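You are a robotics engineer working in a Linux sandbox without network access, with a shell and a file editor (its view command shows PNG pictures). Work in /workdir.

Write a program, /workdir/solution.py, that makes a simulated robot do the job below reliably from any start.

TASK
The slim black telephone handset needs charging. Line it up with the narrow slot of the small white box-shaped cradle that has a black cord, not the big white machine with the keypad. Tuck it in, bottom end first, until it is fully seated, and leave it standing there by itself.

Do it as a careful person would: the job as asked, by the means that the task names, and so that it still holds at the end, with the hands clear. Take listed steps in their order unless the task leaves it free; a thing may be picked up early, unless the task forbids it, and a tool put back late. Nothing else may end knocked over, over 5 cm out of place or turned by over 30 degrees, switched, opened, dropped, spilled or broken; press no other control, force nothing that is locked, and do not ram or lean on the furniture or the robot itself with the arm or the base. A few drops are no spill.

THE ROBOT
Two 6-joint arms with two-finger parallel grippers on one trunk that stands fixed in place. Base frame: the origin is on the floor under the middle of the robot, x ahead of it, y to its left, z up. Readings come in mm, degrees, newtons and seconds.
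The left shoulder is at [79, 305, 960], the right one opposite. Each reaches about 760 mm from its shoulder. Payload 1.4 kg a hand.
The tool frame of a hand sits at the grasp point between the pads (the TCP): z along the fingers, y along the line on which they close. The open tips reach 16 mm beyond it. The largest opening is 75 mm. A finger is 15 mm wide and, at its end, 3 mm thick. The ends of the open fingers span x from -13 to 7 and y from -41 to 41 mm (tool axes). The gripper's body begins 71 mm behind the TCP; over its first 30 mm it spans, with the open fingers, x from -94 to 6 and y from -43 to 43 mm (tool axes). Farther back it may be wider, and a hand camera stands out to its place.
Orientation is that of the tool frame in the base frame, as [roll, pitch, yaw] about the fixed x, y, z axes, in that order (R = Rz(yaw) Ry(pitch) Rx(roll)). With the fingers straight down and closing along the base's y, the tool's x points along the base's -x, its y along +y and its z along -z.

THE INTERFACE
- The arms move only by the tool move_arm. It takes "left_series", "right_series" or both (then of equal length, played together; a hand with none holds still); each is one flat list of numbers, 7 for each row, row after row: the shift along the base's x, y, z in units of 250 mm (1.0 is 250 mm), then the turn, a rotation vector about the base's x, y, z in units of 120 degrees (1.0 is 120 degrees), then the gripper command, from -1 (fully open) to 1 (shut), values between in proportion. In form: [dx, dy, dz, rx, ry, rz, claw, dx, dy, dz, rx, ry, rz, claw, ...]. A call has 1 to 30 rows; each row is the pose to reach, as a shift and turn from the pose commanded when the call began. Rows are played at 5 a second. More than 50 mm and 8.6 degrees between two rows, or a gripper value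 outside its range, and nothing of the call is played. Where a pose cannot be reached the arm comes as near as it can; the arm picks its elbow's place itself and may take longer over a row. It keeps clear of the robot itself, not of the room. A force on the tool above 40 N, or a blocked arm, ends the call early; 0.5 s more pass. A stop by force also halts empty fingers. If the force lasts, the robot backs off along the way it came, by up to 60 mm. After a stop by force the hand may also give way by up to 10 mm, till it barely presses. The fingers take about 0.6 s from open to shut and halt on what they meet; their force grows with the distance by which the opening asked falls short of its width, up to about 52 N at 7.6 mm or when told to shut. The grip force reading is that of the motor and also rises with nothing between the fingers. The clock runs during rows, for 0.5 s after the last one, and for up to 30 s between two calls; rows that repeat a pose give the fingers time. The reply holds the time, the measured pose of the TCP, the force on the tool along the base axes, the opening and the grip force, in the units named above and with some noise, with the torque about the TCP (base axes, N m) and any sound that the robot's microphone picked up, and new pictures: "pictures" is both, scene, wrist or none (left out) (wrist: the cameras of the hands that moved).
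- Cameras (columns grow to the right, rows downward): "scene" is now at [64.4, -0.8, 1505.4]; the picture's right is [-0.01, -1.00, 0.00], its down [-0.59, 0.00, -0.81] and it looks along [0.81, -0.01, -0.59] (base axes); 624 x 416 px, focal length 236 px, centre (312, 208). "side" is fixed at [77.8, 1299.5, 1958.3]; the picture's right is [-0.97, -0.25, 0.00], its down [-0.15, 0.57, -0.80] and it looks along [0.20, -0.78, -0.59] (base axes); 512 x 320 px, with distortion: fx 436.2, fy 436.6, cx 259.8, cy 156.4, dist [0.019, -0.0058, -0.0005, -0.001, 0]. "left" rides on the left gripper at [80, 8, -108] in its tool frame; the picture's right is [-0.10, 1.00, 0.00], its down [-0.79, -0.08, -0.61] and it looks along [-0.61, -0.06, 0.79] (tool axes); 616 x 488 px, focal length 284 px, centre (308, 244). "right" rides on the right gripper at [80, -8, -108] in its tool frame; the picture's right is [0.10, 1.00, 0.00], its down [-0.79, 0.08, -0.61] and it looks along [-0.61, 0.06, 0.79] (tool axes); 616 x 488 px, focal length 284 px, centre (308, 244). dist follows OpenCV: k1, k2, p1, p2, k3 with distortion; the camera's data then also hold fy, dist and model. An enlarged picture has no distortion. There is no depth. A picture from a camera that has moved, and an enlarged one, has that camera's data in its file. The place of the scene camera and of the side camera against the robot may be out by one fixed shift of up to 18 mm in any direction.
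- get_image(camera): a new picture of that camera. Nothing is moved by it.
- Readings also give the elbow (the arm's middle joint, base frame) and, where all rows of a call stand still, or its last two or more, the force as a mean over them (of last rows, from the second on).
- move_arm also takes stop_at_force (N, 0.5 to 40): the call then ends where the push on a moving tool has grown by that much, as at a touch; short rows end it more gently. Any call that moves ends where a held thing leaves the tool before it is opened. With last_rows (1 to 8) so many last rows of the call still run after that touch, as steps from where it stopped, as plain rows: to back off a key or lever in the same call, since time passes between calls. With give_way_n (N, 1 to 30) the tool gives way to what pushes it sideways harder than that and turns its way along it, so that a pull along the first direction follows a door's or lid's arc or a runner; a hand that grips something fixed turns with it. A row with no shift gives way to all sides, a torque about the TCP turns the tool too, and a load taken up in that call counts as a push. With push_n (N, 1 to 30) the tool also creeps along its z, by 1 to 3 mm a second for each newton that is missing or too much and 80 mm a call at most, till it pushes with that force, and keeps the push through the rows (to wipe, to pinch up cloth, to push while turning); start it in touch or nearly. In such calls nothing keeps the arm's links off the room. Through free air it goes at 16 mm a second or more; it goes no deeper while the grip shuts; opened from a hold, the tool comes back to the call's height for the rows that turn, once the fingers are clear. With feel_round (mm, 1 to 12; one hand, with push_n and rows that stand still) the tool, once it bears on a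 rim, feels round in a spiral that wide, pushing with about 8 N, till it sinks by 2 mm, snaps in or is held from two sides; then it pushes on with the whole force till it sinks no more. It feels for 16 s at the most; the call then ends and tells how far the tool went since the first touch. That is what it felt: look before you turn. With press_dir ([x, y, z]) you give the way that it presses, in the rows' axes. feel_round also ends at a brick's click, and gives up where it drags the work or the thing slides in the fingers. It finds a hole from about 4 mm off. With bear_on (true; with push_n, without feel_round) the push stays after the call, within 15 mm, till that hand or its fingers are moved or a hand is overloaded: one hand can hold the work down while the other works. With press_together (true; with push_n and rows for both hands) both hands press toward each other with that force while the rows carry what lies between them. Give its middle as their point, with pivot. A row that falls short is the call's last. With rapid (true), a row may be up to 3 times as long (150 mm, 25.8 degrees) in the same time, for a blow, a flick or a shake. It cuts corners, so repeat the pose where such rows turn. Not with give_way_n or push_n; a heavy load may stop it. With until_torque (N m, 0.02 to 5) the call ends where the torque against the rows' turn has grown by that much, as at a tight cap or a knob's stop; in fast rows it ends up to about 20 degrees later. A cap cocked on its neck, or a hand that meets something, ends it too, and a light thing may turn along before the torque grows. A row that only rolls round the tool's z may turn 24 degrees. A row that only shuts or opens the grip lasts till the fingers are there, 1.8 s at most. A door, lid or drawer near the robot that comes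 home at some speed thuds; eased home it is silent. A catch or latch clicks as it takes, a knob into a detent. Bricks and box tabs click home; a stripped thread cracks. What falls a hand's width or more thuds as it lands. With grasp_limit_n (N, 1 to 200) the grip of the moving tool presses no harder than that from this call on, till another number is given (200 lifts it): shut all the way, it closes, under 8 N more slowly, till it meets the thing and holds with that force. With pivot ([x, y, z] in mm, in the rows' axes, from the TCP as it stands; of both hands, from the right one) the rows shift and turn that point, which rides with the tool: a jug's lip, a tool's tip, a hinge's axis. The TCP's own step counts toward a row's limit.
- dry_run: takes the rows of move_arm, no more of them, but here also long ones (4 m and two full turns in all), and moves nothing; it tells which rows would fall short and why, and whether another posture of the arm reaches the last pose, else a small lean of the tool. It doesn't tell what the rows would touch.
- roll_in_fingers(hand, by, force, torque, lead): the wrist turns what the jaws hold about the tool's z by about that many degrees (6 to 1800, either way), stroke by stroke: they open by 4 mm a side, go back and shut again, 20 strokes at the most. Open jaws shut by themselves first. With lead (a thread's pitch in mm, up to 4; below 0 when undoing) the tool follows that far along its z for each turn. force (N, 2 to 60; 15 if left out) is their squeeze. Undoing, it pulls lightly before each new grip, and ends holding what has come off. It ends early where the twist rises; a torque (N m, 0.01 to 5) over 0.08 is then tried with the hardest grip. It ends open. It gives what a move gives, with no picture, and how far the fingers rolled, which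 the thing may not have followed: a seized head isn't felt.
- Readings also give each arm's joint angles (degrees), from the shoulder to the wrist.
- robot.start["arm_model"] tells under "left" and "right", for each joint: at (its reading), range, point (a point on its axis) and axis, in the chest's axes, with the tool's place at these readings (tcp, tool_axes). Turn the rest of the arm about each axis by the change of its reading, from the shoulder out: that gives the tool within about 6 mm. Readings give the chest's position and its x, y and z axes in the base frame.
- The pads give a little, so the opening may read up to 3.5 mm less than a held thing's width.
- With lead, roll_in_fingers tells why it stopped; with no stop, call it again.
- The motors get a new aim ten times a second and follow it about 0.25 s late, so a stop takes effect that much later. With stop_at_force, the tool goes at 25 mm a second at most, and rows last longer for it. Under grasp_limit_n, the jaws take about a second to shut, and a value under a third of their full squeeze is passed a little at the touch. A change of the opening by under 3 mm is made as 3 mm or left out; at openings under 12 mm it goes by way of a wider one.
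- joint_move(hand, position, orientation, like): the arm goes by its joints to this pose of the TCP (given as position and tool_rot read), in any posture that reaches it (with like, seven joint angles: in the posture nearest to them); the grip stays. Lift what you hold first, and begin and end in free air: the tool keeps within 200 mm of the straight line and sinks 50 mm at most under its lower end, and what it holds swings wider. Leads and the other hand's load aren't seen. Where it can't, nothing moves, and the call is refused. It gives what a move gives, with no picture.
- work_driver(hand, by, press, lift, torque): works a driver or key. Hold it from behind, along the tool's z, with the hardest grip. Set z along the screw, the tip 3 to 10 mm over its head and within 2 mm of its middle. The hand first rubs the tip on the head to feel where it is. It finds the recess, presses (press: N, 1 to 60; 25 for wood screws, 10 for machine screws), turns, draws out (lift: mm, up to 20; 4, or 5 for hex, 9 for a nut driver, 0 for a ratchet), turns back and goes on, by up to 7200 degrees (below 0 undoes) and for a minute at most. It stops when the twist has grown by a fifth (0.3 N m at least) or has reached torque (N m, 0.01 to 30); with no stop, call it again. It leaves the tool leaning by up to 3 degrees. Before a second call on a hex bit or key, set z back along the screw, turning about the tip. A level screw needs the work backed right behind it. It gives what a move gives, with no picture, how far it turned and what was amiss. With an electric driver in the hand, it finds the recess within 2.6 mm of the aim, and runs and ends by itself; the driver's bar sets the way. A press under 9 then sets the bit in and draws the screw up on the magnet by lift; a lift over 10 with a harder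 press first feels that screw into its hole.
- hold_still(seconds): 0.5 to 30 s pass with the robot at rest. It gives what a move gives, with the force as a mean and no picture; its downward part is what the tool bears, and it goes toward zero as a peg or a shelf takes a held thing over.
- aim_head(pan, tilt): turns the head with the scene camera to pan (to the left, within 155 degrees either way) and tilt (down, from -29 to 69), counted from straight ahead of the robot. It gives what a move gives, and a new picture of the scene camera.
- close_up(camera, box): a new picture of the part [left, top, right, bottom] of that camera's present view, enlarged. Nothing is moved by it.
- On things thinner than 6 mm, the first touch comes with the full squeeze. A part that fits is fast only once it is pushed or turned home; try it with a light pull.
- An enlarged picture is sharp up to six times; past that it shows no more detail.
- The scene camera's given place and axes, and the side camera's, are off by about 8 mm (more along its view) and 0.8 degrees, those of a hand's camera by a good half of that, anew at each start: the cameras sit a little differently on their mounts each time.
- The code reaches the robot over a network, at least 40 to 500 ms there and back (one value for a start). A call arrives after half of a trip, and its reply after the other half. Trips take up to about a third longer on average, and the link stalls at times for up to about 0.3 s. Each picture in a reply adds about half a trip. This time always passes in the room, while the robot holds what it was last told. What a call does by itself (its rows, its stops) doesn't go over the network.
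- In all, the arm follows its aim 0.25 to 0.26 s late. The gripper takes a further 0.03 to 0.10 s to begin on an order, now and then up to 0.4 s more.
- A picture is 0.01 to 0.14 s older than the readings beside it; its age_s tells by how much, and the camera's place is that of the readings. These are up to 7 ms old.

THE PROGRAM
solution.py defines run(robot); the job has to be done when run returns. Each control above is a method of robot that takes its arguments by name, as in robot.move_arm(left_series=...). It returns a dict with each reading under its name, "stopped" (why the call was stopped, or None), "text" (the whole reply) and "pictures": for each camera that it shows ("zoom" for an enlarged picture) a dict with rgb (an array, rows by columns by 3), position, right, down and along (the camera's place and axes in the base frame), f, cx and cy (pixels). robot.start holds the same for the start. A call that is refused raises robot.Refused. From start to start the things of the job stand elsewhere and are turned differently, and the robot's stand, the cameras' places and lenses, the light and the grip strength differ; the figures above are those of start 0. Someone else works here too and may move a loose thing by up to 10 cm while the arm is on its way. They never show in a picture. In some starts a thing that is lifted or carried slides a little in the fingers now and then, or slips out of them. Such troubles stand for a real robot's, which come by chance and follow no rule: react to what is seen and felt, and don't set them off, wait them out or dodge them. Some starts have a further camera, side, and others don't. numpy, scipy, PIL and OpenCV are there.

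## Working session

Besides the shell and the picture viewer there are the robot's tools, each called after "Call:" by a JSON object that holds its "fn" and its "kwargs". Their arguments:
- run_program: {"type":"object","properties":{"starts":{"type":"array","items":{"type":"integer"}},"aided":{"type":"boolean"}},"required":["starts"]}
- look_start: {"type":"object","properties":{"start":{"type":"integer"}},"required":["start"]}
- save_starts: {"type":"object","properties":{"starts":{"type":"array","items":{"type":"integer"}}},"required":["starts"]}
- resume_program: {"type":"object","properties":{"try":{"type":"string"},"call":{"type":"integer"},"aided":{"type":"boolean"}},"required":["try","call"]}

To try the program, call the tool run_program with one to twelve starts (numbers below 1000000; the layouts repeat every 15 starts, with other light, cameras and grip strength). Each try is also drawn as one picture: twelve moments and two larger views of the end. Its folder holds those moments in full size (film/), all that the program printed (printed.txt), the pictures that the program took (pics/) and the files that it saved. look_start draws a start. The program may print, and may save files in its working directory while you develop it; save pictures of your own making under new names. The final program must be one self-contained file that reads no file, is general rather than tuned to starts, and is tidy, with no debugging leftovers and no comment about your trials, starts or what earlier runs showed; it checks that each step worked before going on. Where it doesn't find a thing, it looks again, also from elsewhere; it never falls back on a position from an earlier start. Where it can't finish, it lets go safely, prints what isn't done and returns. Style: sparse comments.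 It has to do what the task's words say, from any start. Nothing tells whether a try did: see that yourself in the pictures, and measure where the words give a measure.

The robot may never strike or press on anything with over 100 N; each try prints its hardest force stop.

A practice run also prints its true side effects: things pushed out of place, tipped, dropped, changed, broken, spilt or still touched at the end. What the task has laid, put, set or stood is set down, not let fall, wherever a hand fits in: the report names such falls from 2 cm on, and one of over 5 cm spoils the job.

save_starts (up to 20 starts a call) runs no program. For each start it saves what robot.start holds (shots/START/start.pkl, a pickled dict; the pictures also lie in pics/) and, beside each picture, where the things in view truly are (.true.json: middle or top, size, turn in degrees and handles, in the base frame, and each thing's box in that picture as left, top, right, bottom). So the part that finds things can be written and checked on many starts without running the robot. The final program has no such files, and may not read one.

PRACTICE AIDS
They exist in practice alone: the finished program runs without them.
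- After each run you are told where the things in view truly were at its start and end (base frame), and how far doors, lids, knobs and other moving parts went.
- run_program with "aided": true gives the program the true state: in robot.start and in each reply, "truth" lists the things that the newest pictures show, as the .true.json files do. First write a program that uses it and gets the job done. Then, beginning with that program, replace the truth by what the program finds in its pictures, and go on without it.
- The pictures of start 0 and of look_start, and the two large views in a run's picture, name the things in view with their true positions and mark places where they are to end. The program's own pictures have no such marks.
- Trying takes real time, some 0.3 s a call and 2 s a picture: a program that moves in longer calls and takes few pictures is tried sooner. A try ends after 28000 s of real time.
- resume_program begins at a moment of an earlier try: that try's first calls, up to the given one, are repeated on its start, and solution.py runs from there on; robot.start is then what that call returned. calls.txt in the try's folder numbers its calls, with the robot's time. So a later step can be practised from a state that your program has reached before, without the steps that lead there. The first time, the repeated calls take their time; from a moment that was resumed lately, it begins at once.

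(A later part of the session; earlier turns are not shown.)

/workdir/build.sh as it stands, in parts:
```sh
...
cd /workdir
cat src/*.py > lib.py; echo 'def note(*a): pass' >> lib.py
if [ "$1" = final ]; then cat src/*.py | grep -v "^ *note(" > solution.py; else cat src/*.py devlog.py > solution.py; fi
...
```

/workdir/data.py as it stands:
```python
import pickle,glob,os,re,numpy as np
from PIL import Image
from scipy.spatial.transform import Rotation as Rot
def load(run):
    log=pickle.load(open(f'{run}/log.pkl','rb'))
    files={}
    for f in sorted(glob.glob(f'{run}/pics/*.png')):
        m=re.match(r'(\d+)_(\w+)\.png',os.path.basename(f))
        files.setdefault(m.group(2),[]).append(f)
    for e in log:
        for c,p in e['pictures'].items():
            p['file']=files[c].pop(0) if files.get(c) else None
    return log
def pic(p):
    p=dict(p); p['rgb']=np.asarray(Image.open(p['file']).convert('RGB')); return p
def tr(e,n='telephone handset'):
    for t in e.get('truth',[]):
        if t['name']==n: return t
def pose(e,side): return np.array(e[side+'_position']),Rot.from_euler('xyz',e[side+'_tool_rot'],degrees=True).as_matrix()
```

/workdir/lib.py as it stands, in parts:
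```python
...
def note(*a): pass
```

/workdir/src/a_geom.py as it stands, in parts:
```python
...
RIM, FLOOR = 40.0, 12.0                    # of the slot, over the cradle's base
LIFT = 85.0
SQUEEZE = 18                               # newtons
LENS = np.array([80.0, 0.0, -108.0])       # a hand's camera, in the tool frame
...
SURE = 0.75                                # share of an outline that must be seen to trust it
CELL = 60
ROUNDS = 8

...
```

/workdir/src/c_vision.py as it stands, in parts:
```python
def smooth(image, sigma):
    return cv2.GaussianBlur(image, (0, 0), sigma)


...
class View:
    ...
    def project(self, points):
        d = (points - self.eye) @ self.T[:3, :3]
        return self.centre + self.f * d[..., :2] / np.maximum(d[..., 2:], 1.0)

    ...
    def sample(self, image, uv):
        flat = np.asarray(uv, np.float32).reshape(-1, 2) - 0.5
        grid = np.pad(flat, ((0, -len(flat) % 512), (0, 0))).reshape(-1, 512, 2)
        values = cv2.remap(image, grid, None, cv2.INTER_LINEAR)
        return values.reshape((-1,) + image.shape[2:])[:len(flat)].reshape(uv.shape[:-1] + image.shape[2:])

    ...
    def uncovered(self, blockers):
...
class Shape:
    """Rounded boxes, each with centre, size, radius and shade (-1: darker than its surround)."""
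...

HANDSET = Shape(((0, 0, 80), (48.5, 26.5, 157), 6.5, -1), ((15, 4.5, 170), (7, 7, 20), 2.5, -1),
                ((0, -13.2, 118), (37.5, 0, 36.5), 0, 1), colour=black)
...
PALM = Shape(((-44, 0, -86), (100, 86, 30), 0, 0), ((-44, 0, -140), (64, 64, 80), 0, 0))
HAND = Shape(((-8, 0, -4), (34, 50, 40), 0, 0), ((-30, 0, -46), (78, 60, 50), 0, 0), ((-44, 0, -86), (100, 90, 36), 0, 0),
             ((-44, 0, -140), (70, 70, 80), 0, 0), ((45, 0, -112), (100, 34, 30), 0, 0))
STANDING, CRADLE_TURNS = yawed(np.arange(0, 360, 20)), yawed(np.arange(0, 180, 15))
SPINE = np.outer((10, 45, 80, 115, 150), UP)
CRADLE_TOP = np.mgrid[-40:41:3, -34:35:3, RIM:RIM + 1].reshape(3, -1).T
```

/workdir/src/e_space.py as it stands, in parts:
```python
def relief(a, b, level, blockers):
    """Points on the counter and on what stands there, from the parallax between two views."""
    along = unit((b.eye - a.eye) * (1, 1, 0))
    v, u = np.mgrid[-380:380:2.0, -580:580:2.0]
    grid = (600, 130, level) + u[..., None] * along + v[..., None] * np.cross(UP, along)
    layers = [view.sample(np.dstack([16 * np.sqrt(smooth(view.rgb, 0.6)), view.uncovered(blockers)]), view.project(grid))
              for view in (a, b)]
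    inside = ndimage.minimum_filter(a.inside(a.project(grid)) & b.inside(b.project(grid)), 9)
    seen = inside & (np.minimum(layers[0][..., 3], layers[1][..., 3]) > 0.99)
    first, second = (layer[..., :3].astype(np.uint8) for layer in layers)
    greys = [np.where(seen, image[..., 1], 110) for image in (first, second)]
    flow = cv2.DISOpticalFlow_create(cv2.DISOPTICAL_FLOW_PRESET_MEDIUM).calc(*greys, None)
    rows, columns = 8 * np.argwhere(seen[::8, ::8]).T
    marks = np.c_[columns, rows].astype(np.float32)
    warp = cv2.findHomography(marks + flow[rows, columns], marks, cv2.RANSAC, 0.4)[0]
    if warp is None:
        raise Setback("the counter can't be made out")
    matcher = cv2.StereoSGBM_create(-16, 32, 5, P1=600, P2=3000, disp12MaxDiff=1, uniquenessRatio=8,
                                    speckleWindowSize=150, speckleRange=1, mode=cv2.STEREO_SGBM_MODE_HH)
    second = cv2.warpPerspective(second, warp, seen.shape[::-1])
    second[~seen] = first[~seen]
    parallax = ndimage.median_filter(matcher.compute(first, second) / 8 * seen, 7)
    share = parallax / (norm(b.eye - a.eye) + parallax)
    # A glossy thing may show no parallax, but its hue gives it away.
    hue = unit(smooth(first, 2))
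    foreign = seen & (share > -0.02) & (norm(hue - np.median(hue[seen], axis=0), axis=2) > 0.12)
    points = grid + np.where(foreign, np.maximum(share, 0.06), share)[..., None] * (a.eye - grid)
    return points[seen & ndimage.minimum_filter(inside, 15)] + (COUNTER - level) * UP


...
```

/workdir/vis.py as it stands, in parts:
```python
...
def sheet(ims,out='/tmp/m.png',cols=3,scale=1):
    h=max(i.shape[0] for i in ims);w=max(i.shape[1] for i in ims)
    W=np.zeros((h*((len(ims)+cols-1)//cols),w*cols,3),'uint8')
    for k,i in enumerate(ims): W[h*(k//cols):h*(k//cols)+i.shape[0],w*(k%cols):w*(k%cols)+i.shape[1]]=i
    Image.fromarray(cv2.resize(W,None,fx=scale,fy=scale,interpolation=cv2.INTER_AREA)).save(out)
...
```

```bash
cd /workdir && python3 - <<'E'
import glob
for i,p in enumerate(sorted(glob.glob('src/*.py'))):
    s=open(p).read().strip('\n')+'\n'
    open(p,'w').write(('\n\n' if i else '')+s)
p='src/c_vision.py'; s=open(p).read()
old=s[s.index('HAND = Shape(((-8'):s.index('STANDING, CRADLE_TURNS')]
s=s.replace(old,'''HAND = Shape(((-8, 0, -4), (34, 50, 40), 0, 0), ((-30, 0, -46), (78, 60, 50), 0, 0),
             ((-44, 0, -86), (100, 90, 36), 0, 0), ((-44, 0, -140), (70, 70, 80), 0, 0),
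             ((45, 0, -112), (100, 34, 30), 0, 0))
''')
s=s.replace('HANDSET = Shape(','# Handset: body, aerial and display. Cradle: floor and four walls.\nHANDSET = Shape(')
open(p,'w').write(s)
p='src/e_space.py'; s=open(p).read()
s=s.replace('''    layers = [view.sample(np.dstack([16 * np.sqrt(smooth(view.rgb, 0.6)), view.uncovered(blockers)]), view.project(grid))
              for view in (a, b)]''','''    layers = [view.sample(np.dstack([16 * np.sqrt(smooth(view.rgb, 0.6)), view.uncovered(blockers)]),
                          view.project(grid)) for view in (a, b)]''')
open(p,'w').write(s)
p='src/a_geom.py'; s=open(p).read()
s=s.replace('LIFT = 85.0\n','LIFT = 85.0                                # of the carried handset\'s foot\n').replace('CELL = 60\n','CELL = 60                                  # side of the squares that are searched one by one\n')
open(p,'w').write(s)
E
./build.sh final; awk 'length>120{print FILENAME": "FNR": "length}' solution.py; grep -c "note(" solution.py; grep -n "#" solution.py; cp solution.py old/final_v3.py
```

```text
1051 solution.py
0
13:COUNTER = 915.0                            # height of the counter top
14:CLEAR = COUNTER + 235                      # a hand this high passes over all that stands there
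15:RIM, FLOOR = 40.0, 12.0                    # of the slot, over the cradle's base
16:LIFT = 85.0                                # of the carried handset's foot
17:SQUEEZE = 18                               # newtons
18:LENS = np.array([80.0, 0.0, -108.0])       # a hand's camera, in the tool frame
19:PLAY = np.array([0.2, 0.65, 0.5, 0.65, 0.35, 0.3])   # degrees that friction holds each joint back
20:SURE = 0.75                                # share of an outline that must be seen to trust it
21:CELL = 60                                  # side of the squares that are searched one by one
389:# Handset: body, aerial and display. Cradle: floor and four walls.
613:    # A glossy thing may show no parallax, but its hue gives it away.
650:# Cost of each grip: a hold by the faces and near the middle is the most secure.
652:SKEWS = np.array([0, -10, 10])             # degrees by which the shutting jaws may turn the handset
```

Call:
{"fn": "run_program", "kwargs": {"starts": [300,301,302,303,304,305,306,307,308,309,310,311]}}

```text
start 300: the program ran to its end; ended at 131 s after 73 calls; force stops 0; side effects: none; picture: runs/022_start300/film.png
truly, at the start (base frame, mm): telephone handset middle [527.0, -73.0, 1005.0], turned -137.0 degrees; phone cradle slot top [600.0, -160.0, 926.0], turned 90.0 degrees; amber tumbler middle [435.0, 230.0, 965.0], turned -2.0 degrees; phone cradle middle [600.0, -160.0, 935.0], turned 0.0 degrees; tissue box middle [530.0, 450.0, 1005.0], turned -88.0 degrees; trail mix pouch middle [530.0, 260.0, 1000.0], turned -35.0 degrees; phone cradle cord middle [705.0, -234.0, 839.0]; phone cradle plug middle [700.0, -212.0, 800.0], turned 0.0 degrees; candy dish cover middle [440.0, 50.0, 945.0], turned -2.0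 degrees; dog treat bag middle [680.0, -340.0, 615.0], turned -20.0 degrees; end cupboard left door middle [409.0, 390.0, 493.0], turned to 0.0 degrees (shut 0.0, open 100.0); glasses case middle [700.0, 220.0, 926.0], turned -80.0 degrees; glasses case lid middle [700.0, 220.0, 952.0], turned to -0.0 degrees (shut 0.0, open 105.0)
truly, at the end (base frame, mm): telephone handset middle [604.0, -161.0, 1017.0], turned 180.0 degrees; phone cradle slot top [600.0, -160.0, 926.0], turned 90.0 degrees; trail mix pouch middle [530.0, 260.0, 1000.0], turned -35.0 degrees; amber tumbler middle [435.0, 230.0, 965.0], turned -2.0 degrees; tissue box middle [530.0, 450.0, 1005.0], turned -88.0 degrees; phone cradle middle [600.0, -160.0, 935.0], turned 0.0 degrees; candy dish cover middle [440.0, 50.0, 945.0], turned -2.0 degrees; recipe box lid middle [559.0, 690.0, 984.0], turned to -0.0 degrees (shut 0.0, open 105.0); stud finder middle [740.0, 420.0, 1000.0], turned -60.0 degrees
truly, parts that move: end cupboard left door turns from 0 (shut) to 100 (open) degrees: 0 at the start, 0 to 0 on the way, 0 at the end; glasses case lid turns from 0 (shut) to 105 (open) degrees: -0 at the start, -0 to -0 on the way, -0 at the end; recipe box lid turns from 0 (shut) to 105 (open) degrees: -0 at the start, -0 to -0 on the way, -0 at the end; card index box lid turns from 0 (shut) to 105 (open) degrees: -0 at the start, -0 to -0 on the way, -0 at the end
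The handset stands in its cradle.

start 301: the program ran to its end; ended at 125 s after 76 calls; force stops 0; side effects: none; picture: runs/022_start301/film.png
truly, at the start (base frame, mm): telephone handset middle [582.0, -81.0, 1005.0], turned -49.0 degrees; phone cradle slot top [559.0, -149.0, 926.0], turned 45.0 degrees; phone cradle cord middle [581.0, -275.0, 839.0]; phone cradle plug middle [593.0, -256.0, 800.0], turned -45.0 degrees; phone cradle middle [559.0, -149.0, 935.0], turned -45.0 degrees; candy dish cover middle [594.0, 113.0, 945.0], turned -47.0 degrees; dog treat bag middle [488.0, -332.0, 615.0], turned -65.0 degrees; amber tumbler middle [718.0, 244.0, 965.0], turned -47.0 degrees; blind vane middle [549.0, -599.0, 982.0], turned to 0.0 degrees (shut -15.0, open 60.0); blind vane middle [515.0, -633.0, 982.0], turned to 0.0 degrees (shut -15.0, open 60.0); blind vane middle [482.0, -667.0, 982.0], turned to 0.0 degrees (shut -15.0, open 60.0); blind vane middle [448.0, -701.0, 982.0], turned to 0.0 degrees (shut -15.0, open 60.0); answering machine middle [817.0, -336.0, 957.0], turned -135.0 degrees; trail mix pouch middle [806.0, 198.0, 1000.0], turned -80.0 degrees; blind vane middle [414.0, -735.0, 982.0], turned to 0.0 degrees (shut -15.0, open 60.0)
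truly, at the end (base frame, mm): telephone handset middle [562.0, -150.0, 1017.0], turned -43.0 degrees; phone cradle slot top [559.0, -149.0, 926.0], turned 45.0 degrees; blind vane middle [549.0, -599.0, 982.0], turned to 0.0 degrees (shut -15.0, open 60.0); blind vane middle [515.0, -633.0, 982.0], turned to 0.0 degrees (shut -15.0, open 60.0); blind vane middle [482.0, -667.0, 982.0], turned to 0.0 degrees (shut -15.0, open 60.0); blind vane middle [448.0, -701.0, 982.0], turned to 0.0 degrees (shut -15.0, open 60.0); phone cradle middle [559.0, -149.0, 935.0], turned -45.0 degrees; blind vane middle [414.0, -735.0, 982.0], turned to 0.0 degrees (shut -15.0, open 60.0); blind vane middle [380.0, -769.0, 982.0], turned to 0.0 degrees (shut -15.0, open 60.0); phone cradle cord middle [581.0, -275.0, 839.0]
truly, parts that move: blind vane turns from -15 (shut) to 60 (open) degrees: 0 at the start, 0 to 0 on the way, 0 at the end; blind vane turns from -15 (shut) to 60 (open) degrees: 0 at the start, 0 to 0 on the way, 0 at the end; blind vane turns from -15 (shut) to 60 (open) degrees: 0 at the start, 0 to 0 on the way, 0 at the end; blind vane turns from -15 (shut) to 60 (open) degrees: 0 at the start, 0 to 0 on the way, 0 at the end; blind vane turns from -15 (shut) to 60 (open) degrees: 0 at the start, 0 to 0 on the way, 0 at the end; blind vane turns from -15 (shut) to 60 (open) degrees: 0 at the start, 0 to 0 on the way, 0 at the end; glasses case lid turns from 0 (shut) to 105 (open) degrees: -0 at the start, -0 to -0 on the way, -0 at the end; blind vane turns from -15 (shut) to 60 (open) degrees: 0 at the start, 0 to 0 on the way, 0 at the end
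The handset stands in its cradle.

start 302: the program ran to its end; ended at 301 s after 147 calls; force stops 0; side effects: none; picture: runs/022_start302/film.png
truly, at the start (base frame, mm): telephone handset middle [621.0, 118.0, 1005.0], turned -22.0 degrees; phone cradle slot top [550.0, -60.0, 926.0], turned 90.0 degrees; amber tumbler middle [385.0, 330.0, 965.0], turned -2.0 degrees; trail mix pouch middle [480.0, 360.0, 1000.0], turned -35.0 degrees; tissue box middle [480.0, 550.0, 1005.0], turned -88.0 degrees; phone cradle middle [550.0, -60.0, 935.0], turned 0.0 degrees; phone cradle cord middle [655.0, -134.0, 839.0]; phone cradle plug middle [650.0, -112.0, 800.0], turned 0.0 degrees; candy dish cover middle [390.0, 150.0, 945.0], turned -2.0 degrees; dog treat bag middle [630.0, -240.0, 615.0], turned -20.0 degrees; cork coaster middle [385.0, 830.0, 919.0], turned 9.0 degrees; recipe box lid middle [509.0, 790.0, 984.0], turned to -0.0 degrees (shut 0.0, open 105.0); glasses case lid middle [650.0, 320.0, 952.0], turned to -0.0 degrees (shut 0.0, open 105.0); recipe box middle [510.0, 790.0, 943.0], turned -90.0 degrees; glasses case middle [650.0, 320.0, 926.0], turned -80.0 degrees
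truly, at the end (base frame, mm): telephone handset middle [553.0, -62.0, 1017.0], turned 1.0 degrees; phone cradle slot top [550.0, -60.0, 926.0], turned 90.0 degrees; trail mix pouch middle [480.0, 360.0, 1000.0], turned -35.0 degrees; amber tumbler middle [385.0, 330.0, 965.0], turned -2.0 degrees; tissue box middle [480.0, 550.0, 1005.0], turned -88.0 degrees; candy dish cover middle [390.0, 150.0, 945.0], turned -2.0 degrees; glasses case lid middle [650.0, 320.0, 952.0], turned to -0.0 degrees (shut 0.0, open 105.0); glasses case middle [650.0, 320.0, 926.0], turned -80.0 degrees; stud finder middle [690.0, 520.0, 1000.0], turned -60.0 degrees
truly, parts that move: recipe box lid turns from 0 (shut) to 105 (open) degrees: -0 at the start, -0 to -0 on the way, -0 at the end; glasses case lid turns from 0 (shut) to 105 (open) degrees: -0 at the start, -0 to -0 on the way, -0 at the end; blind vane turns from -15 (shut) to 60 (open) degrees: 0 at the start, 0 to 0 on the way, 0 at the end; blind vane turns from -15 (shut) to 60 (open) degrees: 0 at the start, 0 to 0 on the way, 0 at the end; blind vane turns from -15 (shut) to 60 (open) degrees: 0 at the start, 0 to 0 on the way, 0 at the end; blind vane turns from -15 (shut) to 60 (open) degrees: 0 at the start, 0 to 0 on the way, 0 at the end
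Setback: the handset can't be made out over the cradle.
The handset stands in its cradle.

start 303: the program ran to its end; ended at 124 s after 71 calls; force stops 0; side effects: none; picture: runs/022_start303/film.png
truly, at the start (base frame, mm): telephone handset middle [635.0, -12.0, 1005.0], turned -104.0 degrees; phone cradle slot top [550.0, -210.0, 926.0], turned 90.0 degrees; tissue box middle [480.0, 400.0, 1005.0], turned -88.0 degrees; phone cradle middle [550.0, -210.0, 935.0], turned 0.0 degrees; cork coaster middle [385.0, 680.0, 919.0], turned 9.0 degrees; phone cradle cord middle [655.0, -284.0, 839.0]; phone cradle plug middle [650.0, -262.0, 800.0], turned 0.0 degrees; recipe box lid middle [509.0, 640.0, 984.0], turned to -0.0 degrees (shut 0.0, open 105.0); amber tumbler middle [385.0, 180.0, 965.0], turned -2.0 degrees; recipe box middle [510.0, 640.0, 943.0], turned -90.0 degrees; trail mix pouch middle [480.0, 210.0, 1000.0], turned -35.0 degrees; dog treat bag middle [630.0, -390.0, 615.0], turned -20.0 degrees; candy dish cover middle [390.0, 0.0, 945.0], turned -2.0 degrees; card index box lid middle [660.0, 600.0, 1062.0], turned to -0.0 degrees (shut 0.0, open 105.0)
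truly, at the end (base frame, mm): telephone handset middle [553.0, -209.0, 1017.0], turned 180.0 degrees; phone cradle slot top [550.0, -210.0, 926.0], turned 90.0 degrees; tissue box middle [480.0, 400.0, 1005.0], turned -88.0 degrees; trail mix pouch middle [480.0, 210.0, 1000.0], turned -35.0 degrees; amber tumbler middle [385.0, 180.0, 965.0], turned -2.0 degrees; phone cradle middle [550.0, -210.0, 935.0], turned 0.0 degrees; recipe box lid middle [509.0, 640.0, 984.0], turned to -0.0 degrees (shut 0.0, open 105.0); stud finder middle [690.0, 370.0, 1000.0], turned -60.0 degrees; recipe box middle [510.0, 640.0, 943.0], turned -90.0 degrees; cork coaster middle [385.0, 680.0, 919.0], turned 9.0 degrees; card index box lid middle [660.0, 600.0, 1062.0], turned to -0.0 degrees (shut 0.0, open 105.0)
truly, parts that move: recipe box lid turns from 0 (shut) to 105 (open) degrees: -0 at the start, -0 to -0 on the way, -0 at the end; card index box lid turns from 0 (shut) to 105 (open) degrees: -0 at the start, -0 to -0 on the way, -0 at the end; glasses case lid turns from 0 (shut) to 105 (open) degrees: -0 at the start, -0 to -0 on the way, -0 at the end; blind vane turns from -15 (shut) to 60 (open) degrees: 0 at the start, 0 to 0 on the way, 0 at the end
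The handset stands in its cradle.

start 304: the program ran to its end; ended at 121 s after 70 calls; force stops 0; side effects: none; picture: runs/022_start304/film.png
truly, at the start (base frame, mm): telephone handset middle [558.0, -18.0, 1005.0], turned -141.0 degrees; phone cradle slot top [550.0, -160.0, 926.0], turned 90.0 degrees; phone cradle middle [550.0, -160.0, 935.0], turned 0.0 degrees; tissue box middle [480.0, 450.0, 1005.0], turned -88.0 degrees; phone cradle cord middle [655.0, -234.0, 839.0]; phone cradle plug middle [650.0, -212.0, 800.0], turned 0.0 degrees; amber tumbler middle [385.0, 230.0, 965.0], turned -2.0 degrees; trail mix pouch middle [480.0, 260.0, 1000.0], turned -35.0 degrees; cork coaster middle [385.0, 730.0, 919.0], turned 9.0 degrees; candy dish cover middle [390.0, 50.0, 945.0], turned -2.0 degrees; recipe box lid middle [509.0, 690.0, 984.0], turned to -0.0 degrees (shut 0.0, open 105.0); dog treat bag middle [630.0, -340.0, 615.0], turned -20.0 degrees; recipe box middle [510.0, 690.0, 943.0], turned -90.0 degrees
truly, at the end (base frame, mm): telephone handset middle [554.0, -161.0, 1017.0], turned 179.0 degrees; phone cradle slot top [550.0, -160.0, 926.0], turned 90.0 degrees; trail mix pouch middle [480.0, 260.0, 1000.0], turned -35.0 degrees; tissue box middle [480.0, 450.0, 1005.0], turned -88.0 degrees; amber tumbler middle [385.0, 230.0, 965.0], turned -2.0 degrees; phone cradle middle [550.0, -160.0, 935.0], turned 0.0 degrees; stud finder middle [690.0, 420.0, 1000.0], turned -60.0 degrees; recipe box lid middle [509.0, 690.0, 984.0], turned to -0.0 degrees (shut 0.0, open 105.0); candy dish cover middle [390.0, 50.0, 945.0], turned -2.0 degrees; glasses case lid middle [650.0, 220.0, 952.0], turned to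 -0.0 degrees (shut 0.0, open 105.0); recipe box middle [510.0, 690.0, 943.0], turned -90.0 degrees; card index box lid middle [660.0, 650.0, 1062.0], turned to -0.0 degrees (shut 0.0, open 105.0); glasses case middle [650.0, 220.0, 926.0], turned -80.0 degrees
truly, parts that move: recipe box lid turns from 0 (shut) to 105 (open) degrees: -0 at the start, -0 to -0 on the way, -0 at the end; card index box lid turns from 0 (shut) to 105 (open) degrees: -0 at the start, -0 to -0 on the way, -0 at the end; glasses case lid turns from 0 (shut) to 105 (open) degrees: -0 at the start, -0 to -0 on the way, -0 at the end
The handset stands in its cradle.

start 305: the program ran to its end; ended at 111 s after 66 calls; force stops 0; side effects: none; picture: runs/022_start305/film.png
truly, at the start (base frame, mm): telephone handset middle [698.0, -158.0, 1005.0], turned 179.0 degrees; phone cradle slot top [600.0, -210.0, 926.0], turned 90.0 degrees; amber tumbler middle [435.0, 180.0, 965.0], turned -2.0 degrees; tissue box middle [530.0, 400.0, 1005.0], turned -88.0 degrees; trail mix pouch middle [530.0, 210.0, 1000.0], turned -35.0 degrees; phone cradle middle [600.0, -210.0, 935.0], turned 0.0 degrees; candy dish cover middle [440.0, 0.0, 945.0], turned -2.0 degrees; phone cradle cord middle [705.0, -284.0, 839.0]; phone cradle plug middle [700.0, -262.0, 800.0], turned 0.0 degrees; cork coaster middle [435.0, 680.0, 919.0], turned 9.0 degrees; end cupboard left door middle [409.0, 340.0, 493.0], turned to 0.0 degrees (shut 0.0, open 100.0); glasses case middle [700.0, 170.0, 926.0], turned -80.0 degrees; glasses case lid middle [700.0, 170.0, 952.0], turned to -0.0 degrees (shut 0.0, open 105.0); recipe box middle [560.0, 640.0, 943.0], turned -90.0 degrees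; recipe box lid middle [559.0, 640.0, 984.0], turned to -0.0 degrees (shut 0.0, open 105.0)
truly, at the end (base frame, mm): telephone handset middle [603.0, -212.0, 1017.0], turned -180.0 degrees; phone cradle slot top [600.0, -210.0, 926.0], turned 90.0 degrees; tissue box middle [530.0, 400.0, 1005.0], turned -88.0 degrees; trail mix pouch middle [530.0, 210.0, 1000.0], turned -35.0 degrees; amber tumbler middle [435.0, 180.0, 965.0], turned -2.0 degrees; phone cradle middle [600.0, -210.0, 935.0], turned 0.0 degrees; recipe box lid middle [559.0, 640.0, 984.0], turned to -0.0 degrees (shut 0.0, open 105.0); cork coaster middle [435.0, 680.0, 919.0], turned 9.0 degrees; recipe box middle [560.0, 640.0, 943.0], turned -90.0 degrees; stud finder middle [740.0, 370.0, 1000.0], turned -60.0 degrees
truly, parts that move: end cupboard left door turns from 0 (shut) to 100 (open) degrees: 0 at the start, 0 to 0 on the way, 0 at the end; glasses case lid turns from 0 (shut) to 105 (open) degrees: -0 at the start, -0 to -0 on the way, -0 at the end; recipe box lid turns from 0 (shut) to 105 (open) degrees: -0 at the start, -0 to -0 on the way, -0 at the end
The handset stands in its cradle.

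start 306: the program ran to its end; ended at 166 s after 84 calls; force stops 0; side effects: none; picture: runs/022_start306/film.png
truly, at the start (base frame, mm): telephone handset middle [547.0, -15.0, 1005.0], turned 40.0 degrees; phone cradle slot top [550.0, -160.0, 926.0], turned 90.0 degrees; phone cradle middle [550.0, -160.0, 935.0], turned 0.0 degrees; tissue box middle [480.0, 450.0, 1005.0], turned -88.0 degrees; phone cradle cord middle [655.0, -234.0, 839.0]; phone cradle plug middle [650.0, -212.0, 800.0], turned 0.0 degrees; amber tumbler middle [385.0, 230.0, 965.0], turned -2.0 degrees; trail mix pouch middle [480.0, 260.0, 1000.0], turned -35.0 degrees; cork coaster middle [385.0, 730.0, 919.0], turned 9.0 degrees; candy dish cover middle [390.0, 50.0, 945.0], turned -2.0 degrees; dog treat bag middle [630.0, -340.0, 615.0], turned -20.0 degrees; recipe box lid middle [509.0, 690.0, 984.0], turned to -0.0 degrees (shut 0.0, open 105.0); recipe box middle [510.0, 690.0, 943.0], turned -90.0 degrees
truly, at the end (base frame, mm): telephone handset middle [554.0, -160.0, 1017.0], turned -1.0 degrees; phone cradle slot top [550.0, -160.0, 926.0], turned 90.0 degrees; trail mix pouch middle [480.0, 260.0, 1000.0], turned -35.0 degrees; tissue box middle [480.0, 450.0, 1005.0], turned -88.0 degrees; amber tumbler middle [385.0, 230.0, 965.0], turned -2.0 degrees; phone cradle middle [550.0, -160.0, 935.0], turned 0.0 degrees; stud finder middle [690.0, 420.0, 1000.0], turned -60.0 degrees; recipe box lid middle [509.0, 690.0, 984.0], turned to -0.0 degrees (shut 0.0, open 105.0); candy dish cover middle [390.0, 50.0, 945.0], turned -2.0 degrees; glasses case lid middle [650.0, 220.0, 952.0], turned to -0.0 degrees (shut 0.0, open 105.0);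 recipe box middle [510.0, 690.0, 943.0], turned -90.0 degrees; card index box lid middle [660.0, 650.0, 1062.0], turned to -0.0 degrees (shut 0.0, open 105.0); glasses case middle [650.0, 220.0, 926.0], turned -80.0 degrees
truly, parts that move: recipe box lid turns from 0 (shut) to 105 (open) degrees: -0 at the start, -0 to -0 on the way, -0 at the end; card index box lid turns from 0 (shut) to 105 (open) degrees: -0 at the start, -0 to -0 on the way, -0 at the end; glasses case lid turns from 0 (shut) to 105 (open) degrees: -0 at the start, -0 to -0 on the way, -0 at the end; blind vane turns from -15 (shut) to 60 (open) degrees: 0 at the start, 0 to 0 on the way, 0 at the end
The handset stands in its cradle.

start 307: the program ran to its end; ended at 131 s after 69 calls; force stops 0; side effects: none; picture: runs/022_start307/film.png
truly, at the start (base frame, mm): telephone handset middle [534.0, 158.0, 1005.0], turned 81.0 degrees; phone cradle slot top [550.0, -110.0, 926.0], turned 90.0 degrees; amber tumbler middle [385.0, 280.0, 965.0], turned -2.0 degrees; phone cradle middle [550.0, -110.0, 935.0], turned 0.0 degrees; tissue box middle [480.0, 500.0, 1005.0], turned -88.0 degrees; trail mix pouch middle [480.0, 310.0, 1000.0], turned -35.0 degrees; phone cradle cord middle [655.0, -184.0, 839.0]; phone cradle plug middle [650.0, -162.0, 800.0], turned 0.0 degrees; dog treat bag middle [630.0, -290.0, 615.0], turned -20.0 degrees; cork coaster middle [385.0, 780.0, 919.0], turned 9.0 degrees; recipe box lid middle [509.0, 740.0, 984.0], turned to -0.0 degrees (shut 0.0, open 105.0); recipe box middle [510.0, 740.0, 943.0], turned -90.0 degrees; candy dish cover middle [390.0, 100.0, 945.0], turned -2.0 degrees
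truly, at the end (base frame, mm): telephone handset middle [554.0, -111.0, 1017.0], turned 0.0 degrees; phone cradle slot top [550.0, -110.0, 926.0], turned 90.0 degrees; trail mix pouch middle [480.0, 310.0, 1000.0], turned -35.0 degrees; amber tumbler middle [385.0, 280.0, 965.0], turned -2.0 degrees; tissue box middle [480.0, 500.0, 1005.0], turned -88.0 degrees; candy dish cover middle [390.0, 100.0, 945.0], turned -2.0 degrees; glasses case lid middle [650.0, 270.0, 952.0], turned to -0.0 degrees (shut 0.0, open 105.0); stud finder middle [690.0, 470.0, 1000.0], turned -60.0 degrees; phone cradle middle [550.0, -110.0, 935.0], turned 0.0 degrees; glasses case middle [650.0, 270.0, 926.0], turned -80.0 degrees
truly, parts that move: recipe box lid turns from 0 (shut) to 105 (open) degrees: -0 at the start, -0 to -0 on the way, -0 at the end; card index box lid turns from 0 (shut) to 105 (open) degrees: -0 at the start, -0 to -0 on the way, -0 at the end; glasses case lid turns from 0 (shut) to 105 (open) degrees: -0 at the start, -0 to -0 on the way, -0 at the end; blind vane turns from -15 (shut) to 60 (open) degrees: 0 at the start, 0 to 0 on the way, 0 at the end
The handset stands in its cradle.

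start 308: the program ran to its end; ended at 146 s after 79 calls; force stops 0; side effects: none; picture: runs/022_start308/film.png
truly, at the start (base frame, mm): telephone handset middle [616.0, 120.0, 1005.0], turned -13.0 degrees; phone cradle slot top [550.0, -60.0, 926.0], turned 90.0 degrees; amber tumbler middle [385.0, 330.0, 965.0], turned -2.0 degrees; tissue box middle [480.0, 550.0, 1005.0], turned -88.0 degrees; trail mix pouch middle [480.0, 360.0, 1000.0], turned -35.0 degrees; phone cradle middle [550.0, -60.0, 935.0], turned 0.0 degrees; phone cradle cord middle [655.0, -134.0, 839.0]; dog treat bag middle [630.0, -240.0, 615.0], turned -20.0 degrees; candy dish cover middle [390.0, 150.0, 945.0], turned -2.0 degrees; cork coaster middle [385.0, 830.0, 919.0], turned 9.0 degrees; recipe box lid middle [509.0, 790.0, 984.0], turned to -0.0 degrees (shut 0.0, open 105.0); recipe box middle [510.0, 790.0, 943.0], turned -90.0 degrees; glasses case lid middle [650.0, 320.0, 952.0], turned to -0.0 degrees (shut 0.0, open 105.0)
truly, at the end (base frame, mm): telephone handset middle [554.0, -60.0, 1017.0], turned 0.0 degrees; phone cradle slot top [550.0, -60.0, 926.0], turned 90.0 degrees; trail mix pouch middle [480.0, 360.0, 1000.0], turned -35.0 degrees; amber tumbler middle [385.0, 330.0, 965.0], turned -2.0 degrees; tissue box middle [480.0, 550.0, 1005.0], turned -88.0 degrees; candy dish cover middle [390.0, 150.0, 945.0], turned -2.0 degrees; glasses case lid middle [650.0, 320.0, 952.0], turned to -0.0 degrees (shut 0.0, open 105.0); glasses case middle [650.0, 320.0, 926.0], turned -80.0 degrees; stud finder middle [690.0, 520.0, 1000.0], turned -60.0 degrees
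truly, parts that move: recipe box lid turns from 0 (shut) to 105 (open) degrees: -0 at the start, -0 to -0 on the way, -0 at the end; glasses case lid turns from 0 (shut) to 105 (open) degrees: -0 at the start, -0 to -0 on the way, -0 at the end; blind vane turns from -15 (shut) to 60 (open) degrees: 0 at the start, 0 to 0 on the way, 0 at the end; blind vane turns from -15 (shut) to 60 (open) degrees: 0 at the start, 0 to 0 on the way, 0 at the end; blind vane turns from -15 (shut) to 60 (open) degrees: 0 at the start, 0 to 0 on the way, 0 at the end; blind vane turns from -15 (shut) to 60 (open) degrees: 0 at the start, 0 to 0 on the way, 0 at the end; blind vane turns from -15 (shut) to 60 (open) degrees: 0 at the start, 0 to 0 on the way, 0 at the end
The handset stands in its cradle.

start 309: the program ran to its end; ended at 130 s after 71 calls; force stops 0; side effects: none; picture: runs/022_start309/film.png
truly, at the start (base frame, mm): telephone handset middle [549.0, -25.0, 1005.0], turned 1.0 degrees; phone cradle slot top [550.0, -110.0, 926.0], turned 90.0 degrees; phone cradle middle [550.0, -110.0, 935.0], turned 0.0 degrees; amber tumbler middle [385.0, 280.0, 965.0], turned -2.0 degrees; tissue box middle [480.0, 500.0, 1005.0], turned -88.0 degrees; phone cradle cord middle [655.0, -184.0, 839.0]; trail mix pouch middle [480.0, 310.0, 1000.0], turned -35.0 degrees; phone cradle plug middle [650.0, -162.0, 800.0], turned 0.0 degrees; dog treat bag middle [630.0, -290.0, 615.0], turned -20.0 degrees; cork coaster middle [385.0, 780.0, 919.0], turned 9.0 degrees; recipe box lid middle [509.0, 740.0, 984.0], turned to -0.0 degrees (shut 0.0, open 105.0); recipe box middle [510.0, 740.0, 943.0], turned -90.0 degrees; candy dish cover middle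 [390.0, 100.0, 945.0], turned -2.0 degrees
truly, at the end (base frame, mm): telephone handset middle [554.0, -107.0, 1017.0], turned 0.0 degrees; phone cradle slot top [550.0, -110.0, 926.0], turned 90.0 degrees; trail mix pouch middle [480.0, 310.0, 1000.0], turned -35.0 degrees; amber tumbler middle [385.0, 280.0, 965.0], turned -2.0 degrees; tissue box middle [480.0, 500.0, 1005.0], turned -88.0 degrees; candy dish cover middle [390.0, 100.0, 945.0], turned -2.0 degrees; glasses case lid middle [650.0, 270.0, 952.0], turned to -0.0 degrees (shut 0.0, open 105.0); stud finder middle [690.0, 470.0, 1000.0], turned -60.0 degrees; phone cradle middle [550.0, -110.0, 935.0], turned 0.0 degrees; glasses case middle [650.0, 270.0, 926.0], turned -80.0 degrees
truly, parts that move: recipe box lid turns from 0 (shut) to 105 (open) degrees: -0 at the start, -0 to -0 on the way, -0 at the end; card index box lid turns from 0 (shut) to 105 (open) degrees: -0 at the start, -0 to -0 on the way, -0 at the end; glasses case lid turns from 0 (shut) to 105 (open) degrees: -0 at the start, -0 to -0 on the way, -0 at the end; blind vane turns from -15 (shut) to 60 (open) degrees: 0 at the start, 0 to 0 on the way, 0 at the end
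The handset stands in its cradle.

start 310: the program ran to its end; ended at 142 s after 70 calls; force stops 0; side effects: none; picture: runs/022_start310/film.png
truly, at the start (base frame, mm): telephone handset middle [621.0, 70.0, 1005.0], turned 52.0 degrees; phone cradle slot top [600.0, -210.0, 926.0], turned 90.0 degrees; amber tumbler middle [435.0, 180.0, 965.0], turned -2.0 degrees; tissue box middle [530.0, 400.0, 1005.0], turned -88.0 degrees; trail mix pouch middle [530.0, 210.0, 1000.0], turned -35.0 degrees; phone cradle middle [600.0, -210.0, 935.0], turned 0.0 degrees; candy dish cover middle [440.0, 0.0, 945.0], turned -2.0 degrees; phone cradle cord middle [705.0, -284.0, 839.0]; end cupboard left door middle [409.0, 340.0, 493.0], turned to 0.0 degrees (shut 0.0, open 100.0); glasses case middle [700.0, 170.0, 926.0], turned -80.0 degrees; glasses case lid middle [700.0, 170.0, 952.0], turned to -0.0 degrees (shut 0.0, open 105.0); recipe box middle [560.0, 640.0, 943.0], turned -90.0 degrees; recipe box lid middle [559.0, 640.0, 984.0], turned to -0.0 degrees (shut 0.0, open 105.0)
truly, at the end (base frame, mm): telephone handset middle [604.0, -209.0, 1017.0], turned 0.0 degrees; phone cradle slot top [600.0, -210.0, 926.0], turned 90.0 degrees; tissue box middle [530.0, 400.0, 1005.0], turned -88.0 degrees; trail mix pouch middle [530.0, 210.0, 1000.0], turned -35.0 degrees; amber tumbler middle [435.0, 180.0, 965.0], turned -2.0 degrees; recipe box lid middle [559.0, 640.0, 984.0], turned to -0.0 degrees (shut 0.0, open 105.0); phone cradle middle [600.0, -210.0, 935.0], turned 0.0 degrees; cork coaster middle [435.0, 680.0, 919.0], turned 9.0 degrees; recipe box middle [560.0, 640.0, 943.0], turned -90.0 degrees; stud finder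 middle [740.0, 370.0, 1000.0], turned -60.0 degrees
truly, parts that move: end cupboard left door turns from 0 (shut) to 100 (open) degrees: 0 at the start, 0 to 0 on the way, 0 at the end; glasses case lid turns from 0 (shut) to 105 (open) degrees: -0 at the start, -0 to -0 on the way, -0 at the end; recipe box lid turns from 0 (shut) to 105 (open) degrees: -0 at the start, -0 to -0 on the way, -0 at the end; card index box lid turns from 0 (shut) to 105 (open) degrees: -0 at the start, -0 to -0 on the way, -0 at the end
The handset stands in its cradle.

start 311: the program ran to its end; ended at 761 s after 410 calls; force stops 0; side effects: none; picture: runs/022_start311/film.png
truly, at the start (base frame, mm): telephone handset middle [593.0, 154.0, 1005.0], turned 135.0 degrees; phone cradle slot top [550.0, -110.0, 926.0], turned 90.0 degrees; phone cradle middle [550.0, -110.0, 935.0], turned 0.0 degrees; amber tumbler middle [385.0, 280.0, 965.0], turned -2.0 degrees; tissue box middle [480.0, 500.0, 1005.0], turned -88.0 degrees; phone cradle cord middle [655.0, -184.0, 839.0]; trail mix pouch middle [480.0, 310.0, 1000.0], turned -35.0 degrees; dog treat bag middle [630.0, -290.0, 615.0], turned -20.0 degrees; cork coaster middle [385.0, 780.0, 919.0], turned 9.0 degrees; recipe box lid middle [509.0, 740.0, 984.0], turned to -0.0 degrees (shut 0.0, open 105.0); recipe box middle [510.0, 740.0, 943.0], turned -90.0 degrees; candy dish cover middle [390.0, 100.0, 945.0], turned -2.0 degrees
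truly, at the end (base frame, mm): telephone handset middle [661.0, 131.0, 940.0], turned -111.0 degrees; phone cradle slot top [550.0, -110.0, 926.0], turned 90.0 degrees; trail mix pouch middle [480.0, 310.0, 1000.0], turned -35.0 degrees; amber tumbler middle [385.0, 280.0, 965.0], turned -2.0 degrees; tissue box middle [480.0, 500.0, 1005.0], turned -88.0 degrees; candy dish cover middle [390.0, 100.0, 945.0], turned -2.0 degrees; glasses case lid middle [650.0, 283.0, 952.0], turned to -0.0 degrees (shut 0.0, open 105.0); stud finder middle [690.0, 470.0, 1000.0], turned -60.0 degrees; glasses case middle [651.0, 283.0, 926.0], turned -77.0 degrees; phone cradle middle [550.0, -110.0, 935.0], turned 0.0 degrees; recipe box lid middle [509.0, 740.0, 984.0], turned to -0.0 degrees (shut 0.0, open 105.0)
truly, parts that move: recipe box lid turns from 0 (shut) to 105 (open) degrees: -0 at the start, -0 to -0 on the way, -0 at the end; card index box lid turns from 0 (shut) to 105 (open) degrees: -0 at the start, -0 to -0 on the way, -0 at the end; glasses case lid turns from 0 (shut) to 105 (open) degrees: -0 at the start, -0 to -0 on the way, -0 at the end
Setback: the cradle can't be made out.
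Setback: the handset slipped out of the fingers.
Setback: the handset isn't where it was.
Setback: the handset isn't where it was.
Setback: the handset isn't where it was.
Setback: the handset isn't where it was.
Setback: the handset isn't where it was.
Not done: the handset isn't seated in its cradle.
```

View /workdir/runs/022_start311/film.png

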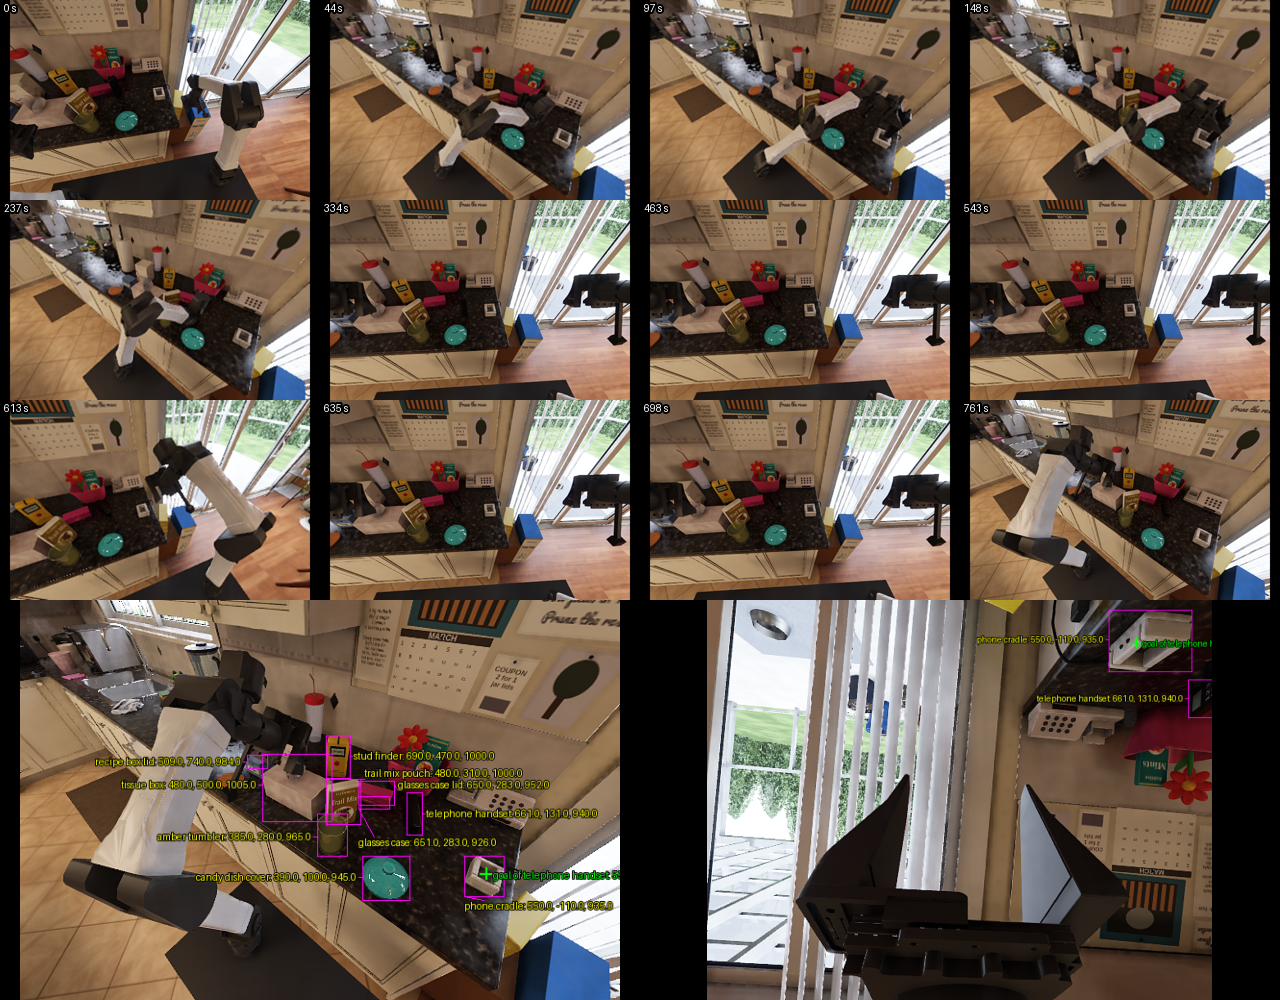

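```bash
cd /workdir && ls runs/022_start311 runs/022_start311/pics | head -30; ls runs/022_start311/pics | wc -l; head -c 1500 runs/022_start311/calls.txt; cat vis.py | head -60
```

```text
runs/022_start311:
calls.txt
film
film.png
pics
printed.txt
solution.py

runs/022_start311/pics:
000_left.json
000_left.png
000_right.json
000_right.png
000_scene.json
000_scene.png
000_side.json
000_side.png
007_scene.json
007_scene.png
008_zoom.json
008_zoom.png
009_zoom.json
009_zoom.png
010_zoom.json
010_zoom.png
011_zoom.json
011_zoom.png
013_scene.json
013_scene.png
014_zoom.json
512
1 3.3 s move_arm
2 4.6 s move_arm
3 6.4 s move_arm
4 9.2 s move_arm
5 10.7 s move_arm
6 11.9 s aim_head
7 12.1 s close_up
8 12.3 s close_up
9 16.8 s close_up
10 20.2 s close_up
11 21.9 s aim_head
12 22.1 s close_up
13 23.8 s aim_head
14 23.9 s close_up
15 30.3 s move_arm
16 32.9 s move_arm
17 33.1 s get_image
18 36.9 s move_arm
19 37.0 s get_image
20 40.1 s move_arm
21 41.3 s move_arm
22 41.4 s get_image
23 44.2 s move_arm
24 44.3 s get_image
25 50.0 s move_arm
26 51.2 s move_arm
27 52.5 s move_arm
28 54.1 s move_arm
29 54.2 s get_image
30 60.9 s move_arm
31 66.4 s move_arm
32 67.7 s move_arm
33 67.8 s get_image
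34 73.4 s move_arm
35 73.5 s get_image
36 73.7 s close_up
37 76.3 s close_up
38 79.2 s move_arm
39 79.3 s close_up
40 83.8 s move_arm
41 83.9 s get_image
42 84.1 s close_up
43 86.0 s close_up
44 86.9 s close_up
45 92.3 s move_arm
46 92.5 s close_up
47 97.1 s move_arm
48 97.2 s get_image
49 97.4 s close_up
50 102.2 s move_arm
51 103.5 s move_arm
52 103.6 s close_up
53 108.1 s move_arm
54 108.2 s get_image
55 108.4 s close_up
56 114.8 s move_arm
57 116.2 s move_arm
58 116.4 s close_up
59 121.0 s move_arm
60 121.2 s get_image
61 121.3 s close_up
62 126.6 s move_arm
63 127.9 s move_arm
64 128.0 s close_up
65 132.6 s move_arm
66 132.7 s get_image
67 132.9 s close_up
68 136.9 s move_arm
69 138.5 s move_arm
70 138.6 s close_up
71 143.2 s move_arm
72 143.3 s get_image
73 143.5 s close_up
74 148.0 s move_arm
75 149.2 s move_arm
76 150.9 s move_arm
77 152.2 s move_arm
78 152.3 from data import *
import cv2
def draw(view,items,gamma=0.7):
    im=(255*(view.rgb/255.)**gamma).astype('uint8').copy()
    for shape,T,col in items:
        P,_,W,_=shape.outline(T[None],view.eye,3)
        for u,v in view.project(P[0][W[0]>0.3]):
            cv2.circle(im,(int((u-.5)*16),int((v-.5)*16)),14,col,-1,cv2.LINE_AA,4)
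    return im
def sheet(ims,out='/tmp/m.png',cols=3,scale=1):
    h=max(i.shape[0] for i in ims);w=max(i.shape[1] for i in ims)
    W=np.zeros((h*((len(ims)+cols-1)//cols),w*cols,3),'uint8')
    for k,i in enumerate(ims): W[h*(k//cols):h*(k//cols)+i.shape[0],w*(k%cols):w*(k%cols)+i.shape[1]]=i
    Image.fromarray(cv2.resize(W,None,fx=scale,fy=scale,interpolation=cv2.INTER_AREA)).save(out)
def tposeH(t):
    T=np.eye(4);T[:3,:3]=Rot.from_euler('z',t['yaw'],degrees=True).as_matrix();T[:3,3]=np.array(t['centre'])-[0,0,90];return T
def tposeC(t):
    T=np.eye(4);T[:3,:3]=Rot.from_euler('z',t['yaw'],degrees=True).as_matrix();T[:3,3]=np.array(t['centre'])-[0,0,20];return T
```

```bash
cd /workdir && sed -n 78,135p runs/022_start311/calls.txt | tr '\n' ';'; ls runs/022_start311/pics | grep png | sed -n 14,50p | tr '\n' ' '; cat > show.py <<'E'
import sys,glob
from vis import *
run=sys.argv[1]; a,b=int(sys.argv[2]),int(sys.argv[3]); kind=sys.argv[4] if len(sys.argv)>4 else ''
ims=[]
for f in sorted(glob.glob(run+'/pics/*.png')):
    n=f.split('/')[-1]; k=int(n.split('_')[0])
    if a<=k<=b and kind in n:
        im=(255*(np.array(Image.open(f).convert('RGB'))/255.)**.7).astype('uint8').copy(); cv2.putText(im,n[:-4],(5,30),0,1,(255,255,0),2); ims.append(im)
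print(len(ims)); cols=4 if len(ims)<=12 else 5
sheet(ims[:20],cols=cols,scale=.62 if cols==4 else .5)
E
python3 show.py runs/022_start311 36 100 zoom
```

```text
78 152.3 s close_up;79 156.9 s move_arm;80 157.0 s get_image;81 157.2 s close_up;82 163.7 s move_arm;83 165.2 s move_arm;84 166.4 s move_arm;85 166.5 s close_up;86 171.1 s move_arm;87 171.2 s get_image;88 171.3 s close_up;89 178.2 s move_arm;90 179.4 s move_arm;91 179.5 s close_up;92 184.2 s move_arm;93 184.3 s get_image;94 184.5 s close_up;95 185.6 s close_up;96 188.3 s close_up;97 189.3 s close_up;98 190.3 s close_up;99 191.5 s close_up;100 198.0 s move_arm;101 200.2 s move_arm;102 200.3 s close_up;103 201.1 s close_up;104 204.7 s close_up;105 206.0 s close_up;106 207.1 s close_up;107 208.2 s close_up;108 211.3 s move_arm;109 212.9 s move_arm;110 214.1 s move_arm;111 215.5 s move_arm;112 215.7 s get_image;113 224.3 s move_arm;114 225.5 s move_arm;115 225.6 s get_image;116 229.8 s move_arm;117 231.0 s move_arm;118 232.2 s move_arm;119 233.4 s move_arm;120 234.7 s move_arm;121 235.9 s move_arm;122 237.3 s move_arm;123 238.5 s move_arm;124 239.7 s move_arm;125 241.9 s move_arm;126 244.1 s move_arm;127 245.6 s move_arm;128 247.4 s move_arm;129 250.0 s move_arm;130 251.6 s aim_head;131 251.8 s close_up;132 251.9 s close_up;133 257.8 s close_up;134 262.7 s close_up;135 265.0 s aim_head;020_left.png 023_left.png 026_left.png 029_left.png 035_left.png 041_left.png 044_right.png 045_zoom.png 046_zoom.png 049_zoom.png 051_right.png 052_zoom.png 053_zoom.png 055_zoom.png 058_zoom.png 060_right.png 061_zoom.png 066_zoom.png 068_right.png 069_zoom.png 073_zoom.png 076_right.png 077_zoom.png 081_zoom.png 083_right.png 084_zoom.png 088_zoom.png 090_right.png 091_zoom.png 097_zoom.png 100_right.png 101_zoom.png 106_zoom.png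 108_right.png 109_zoom.png 113_zoom.png 115_right.png 17
```

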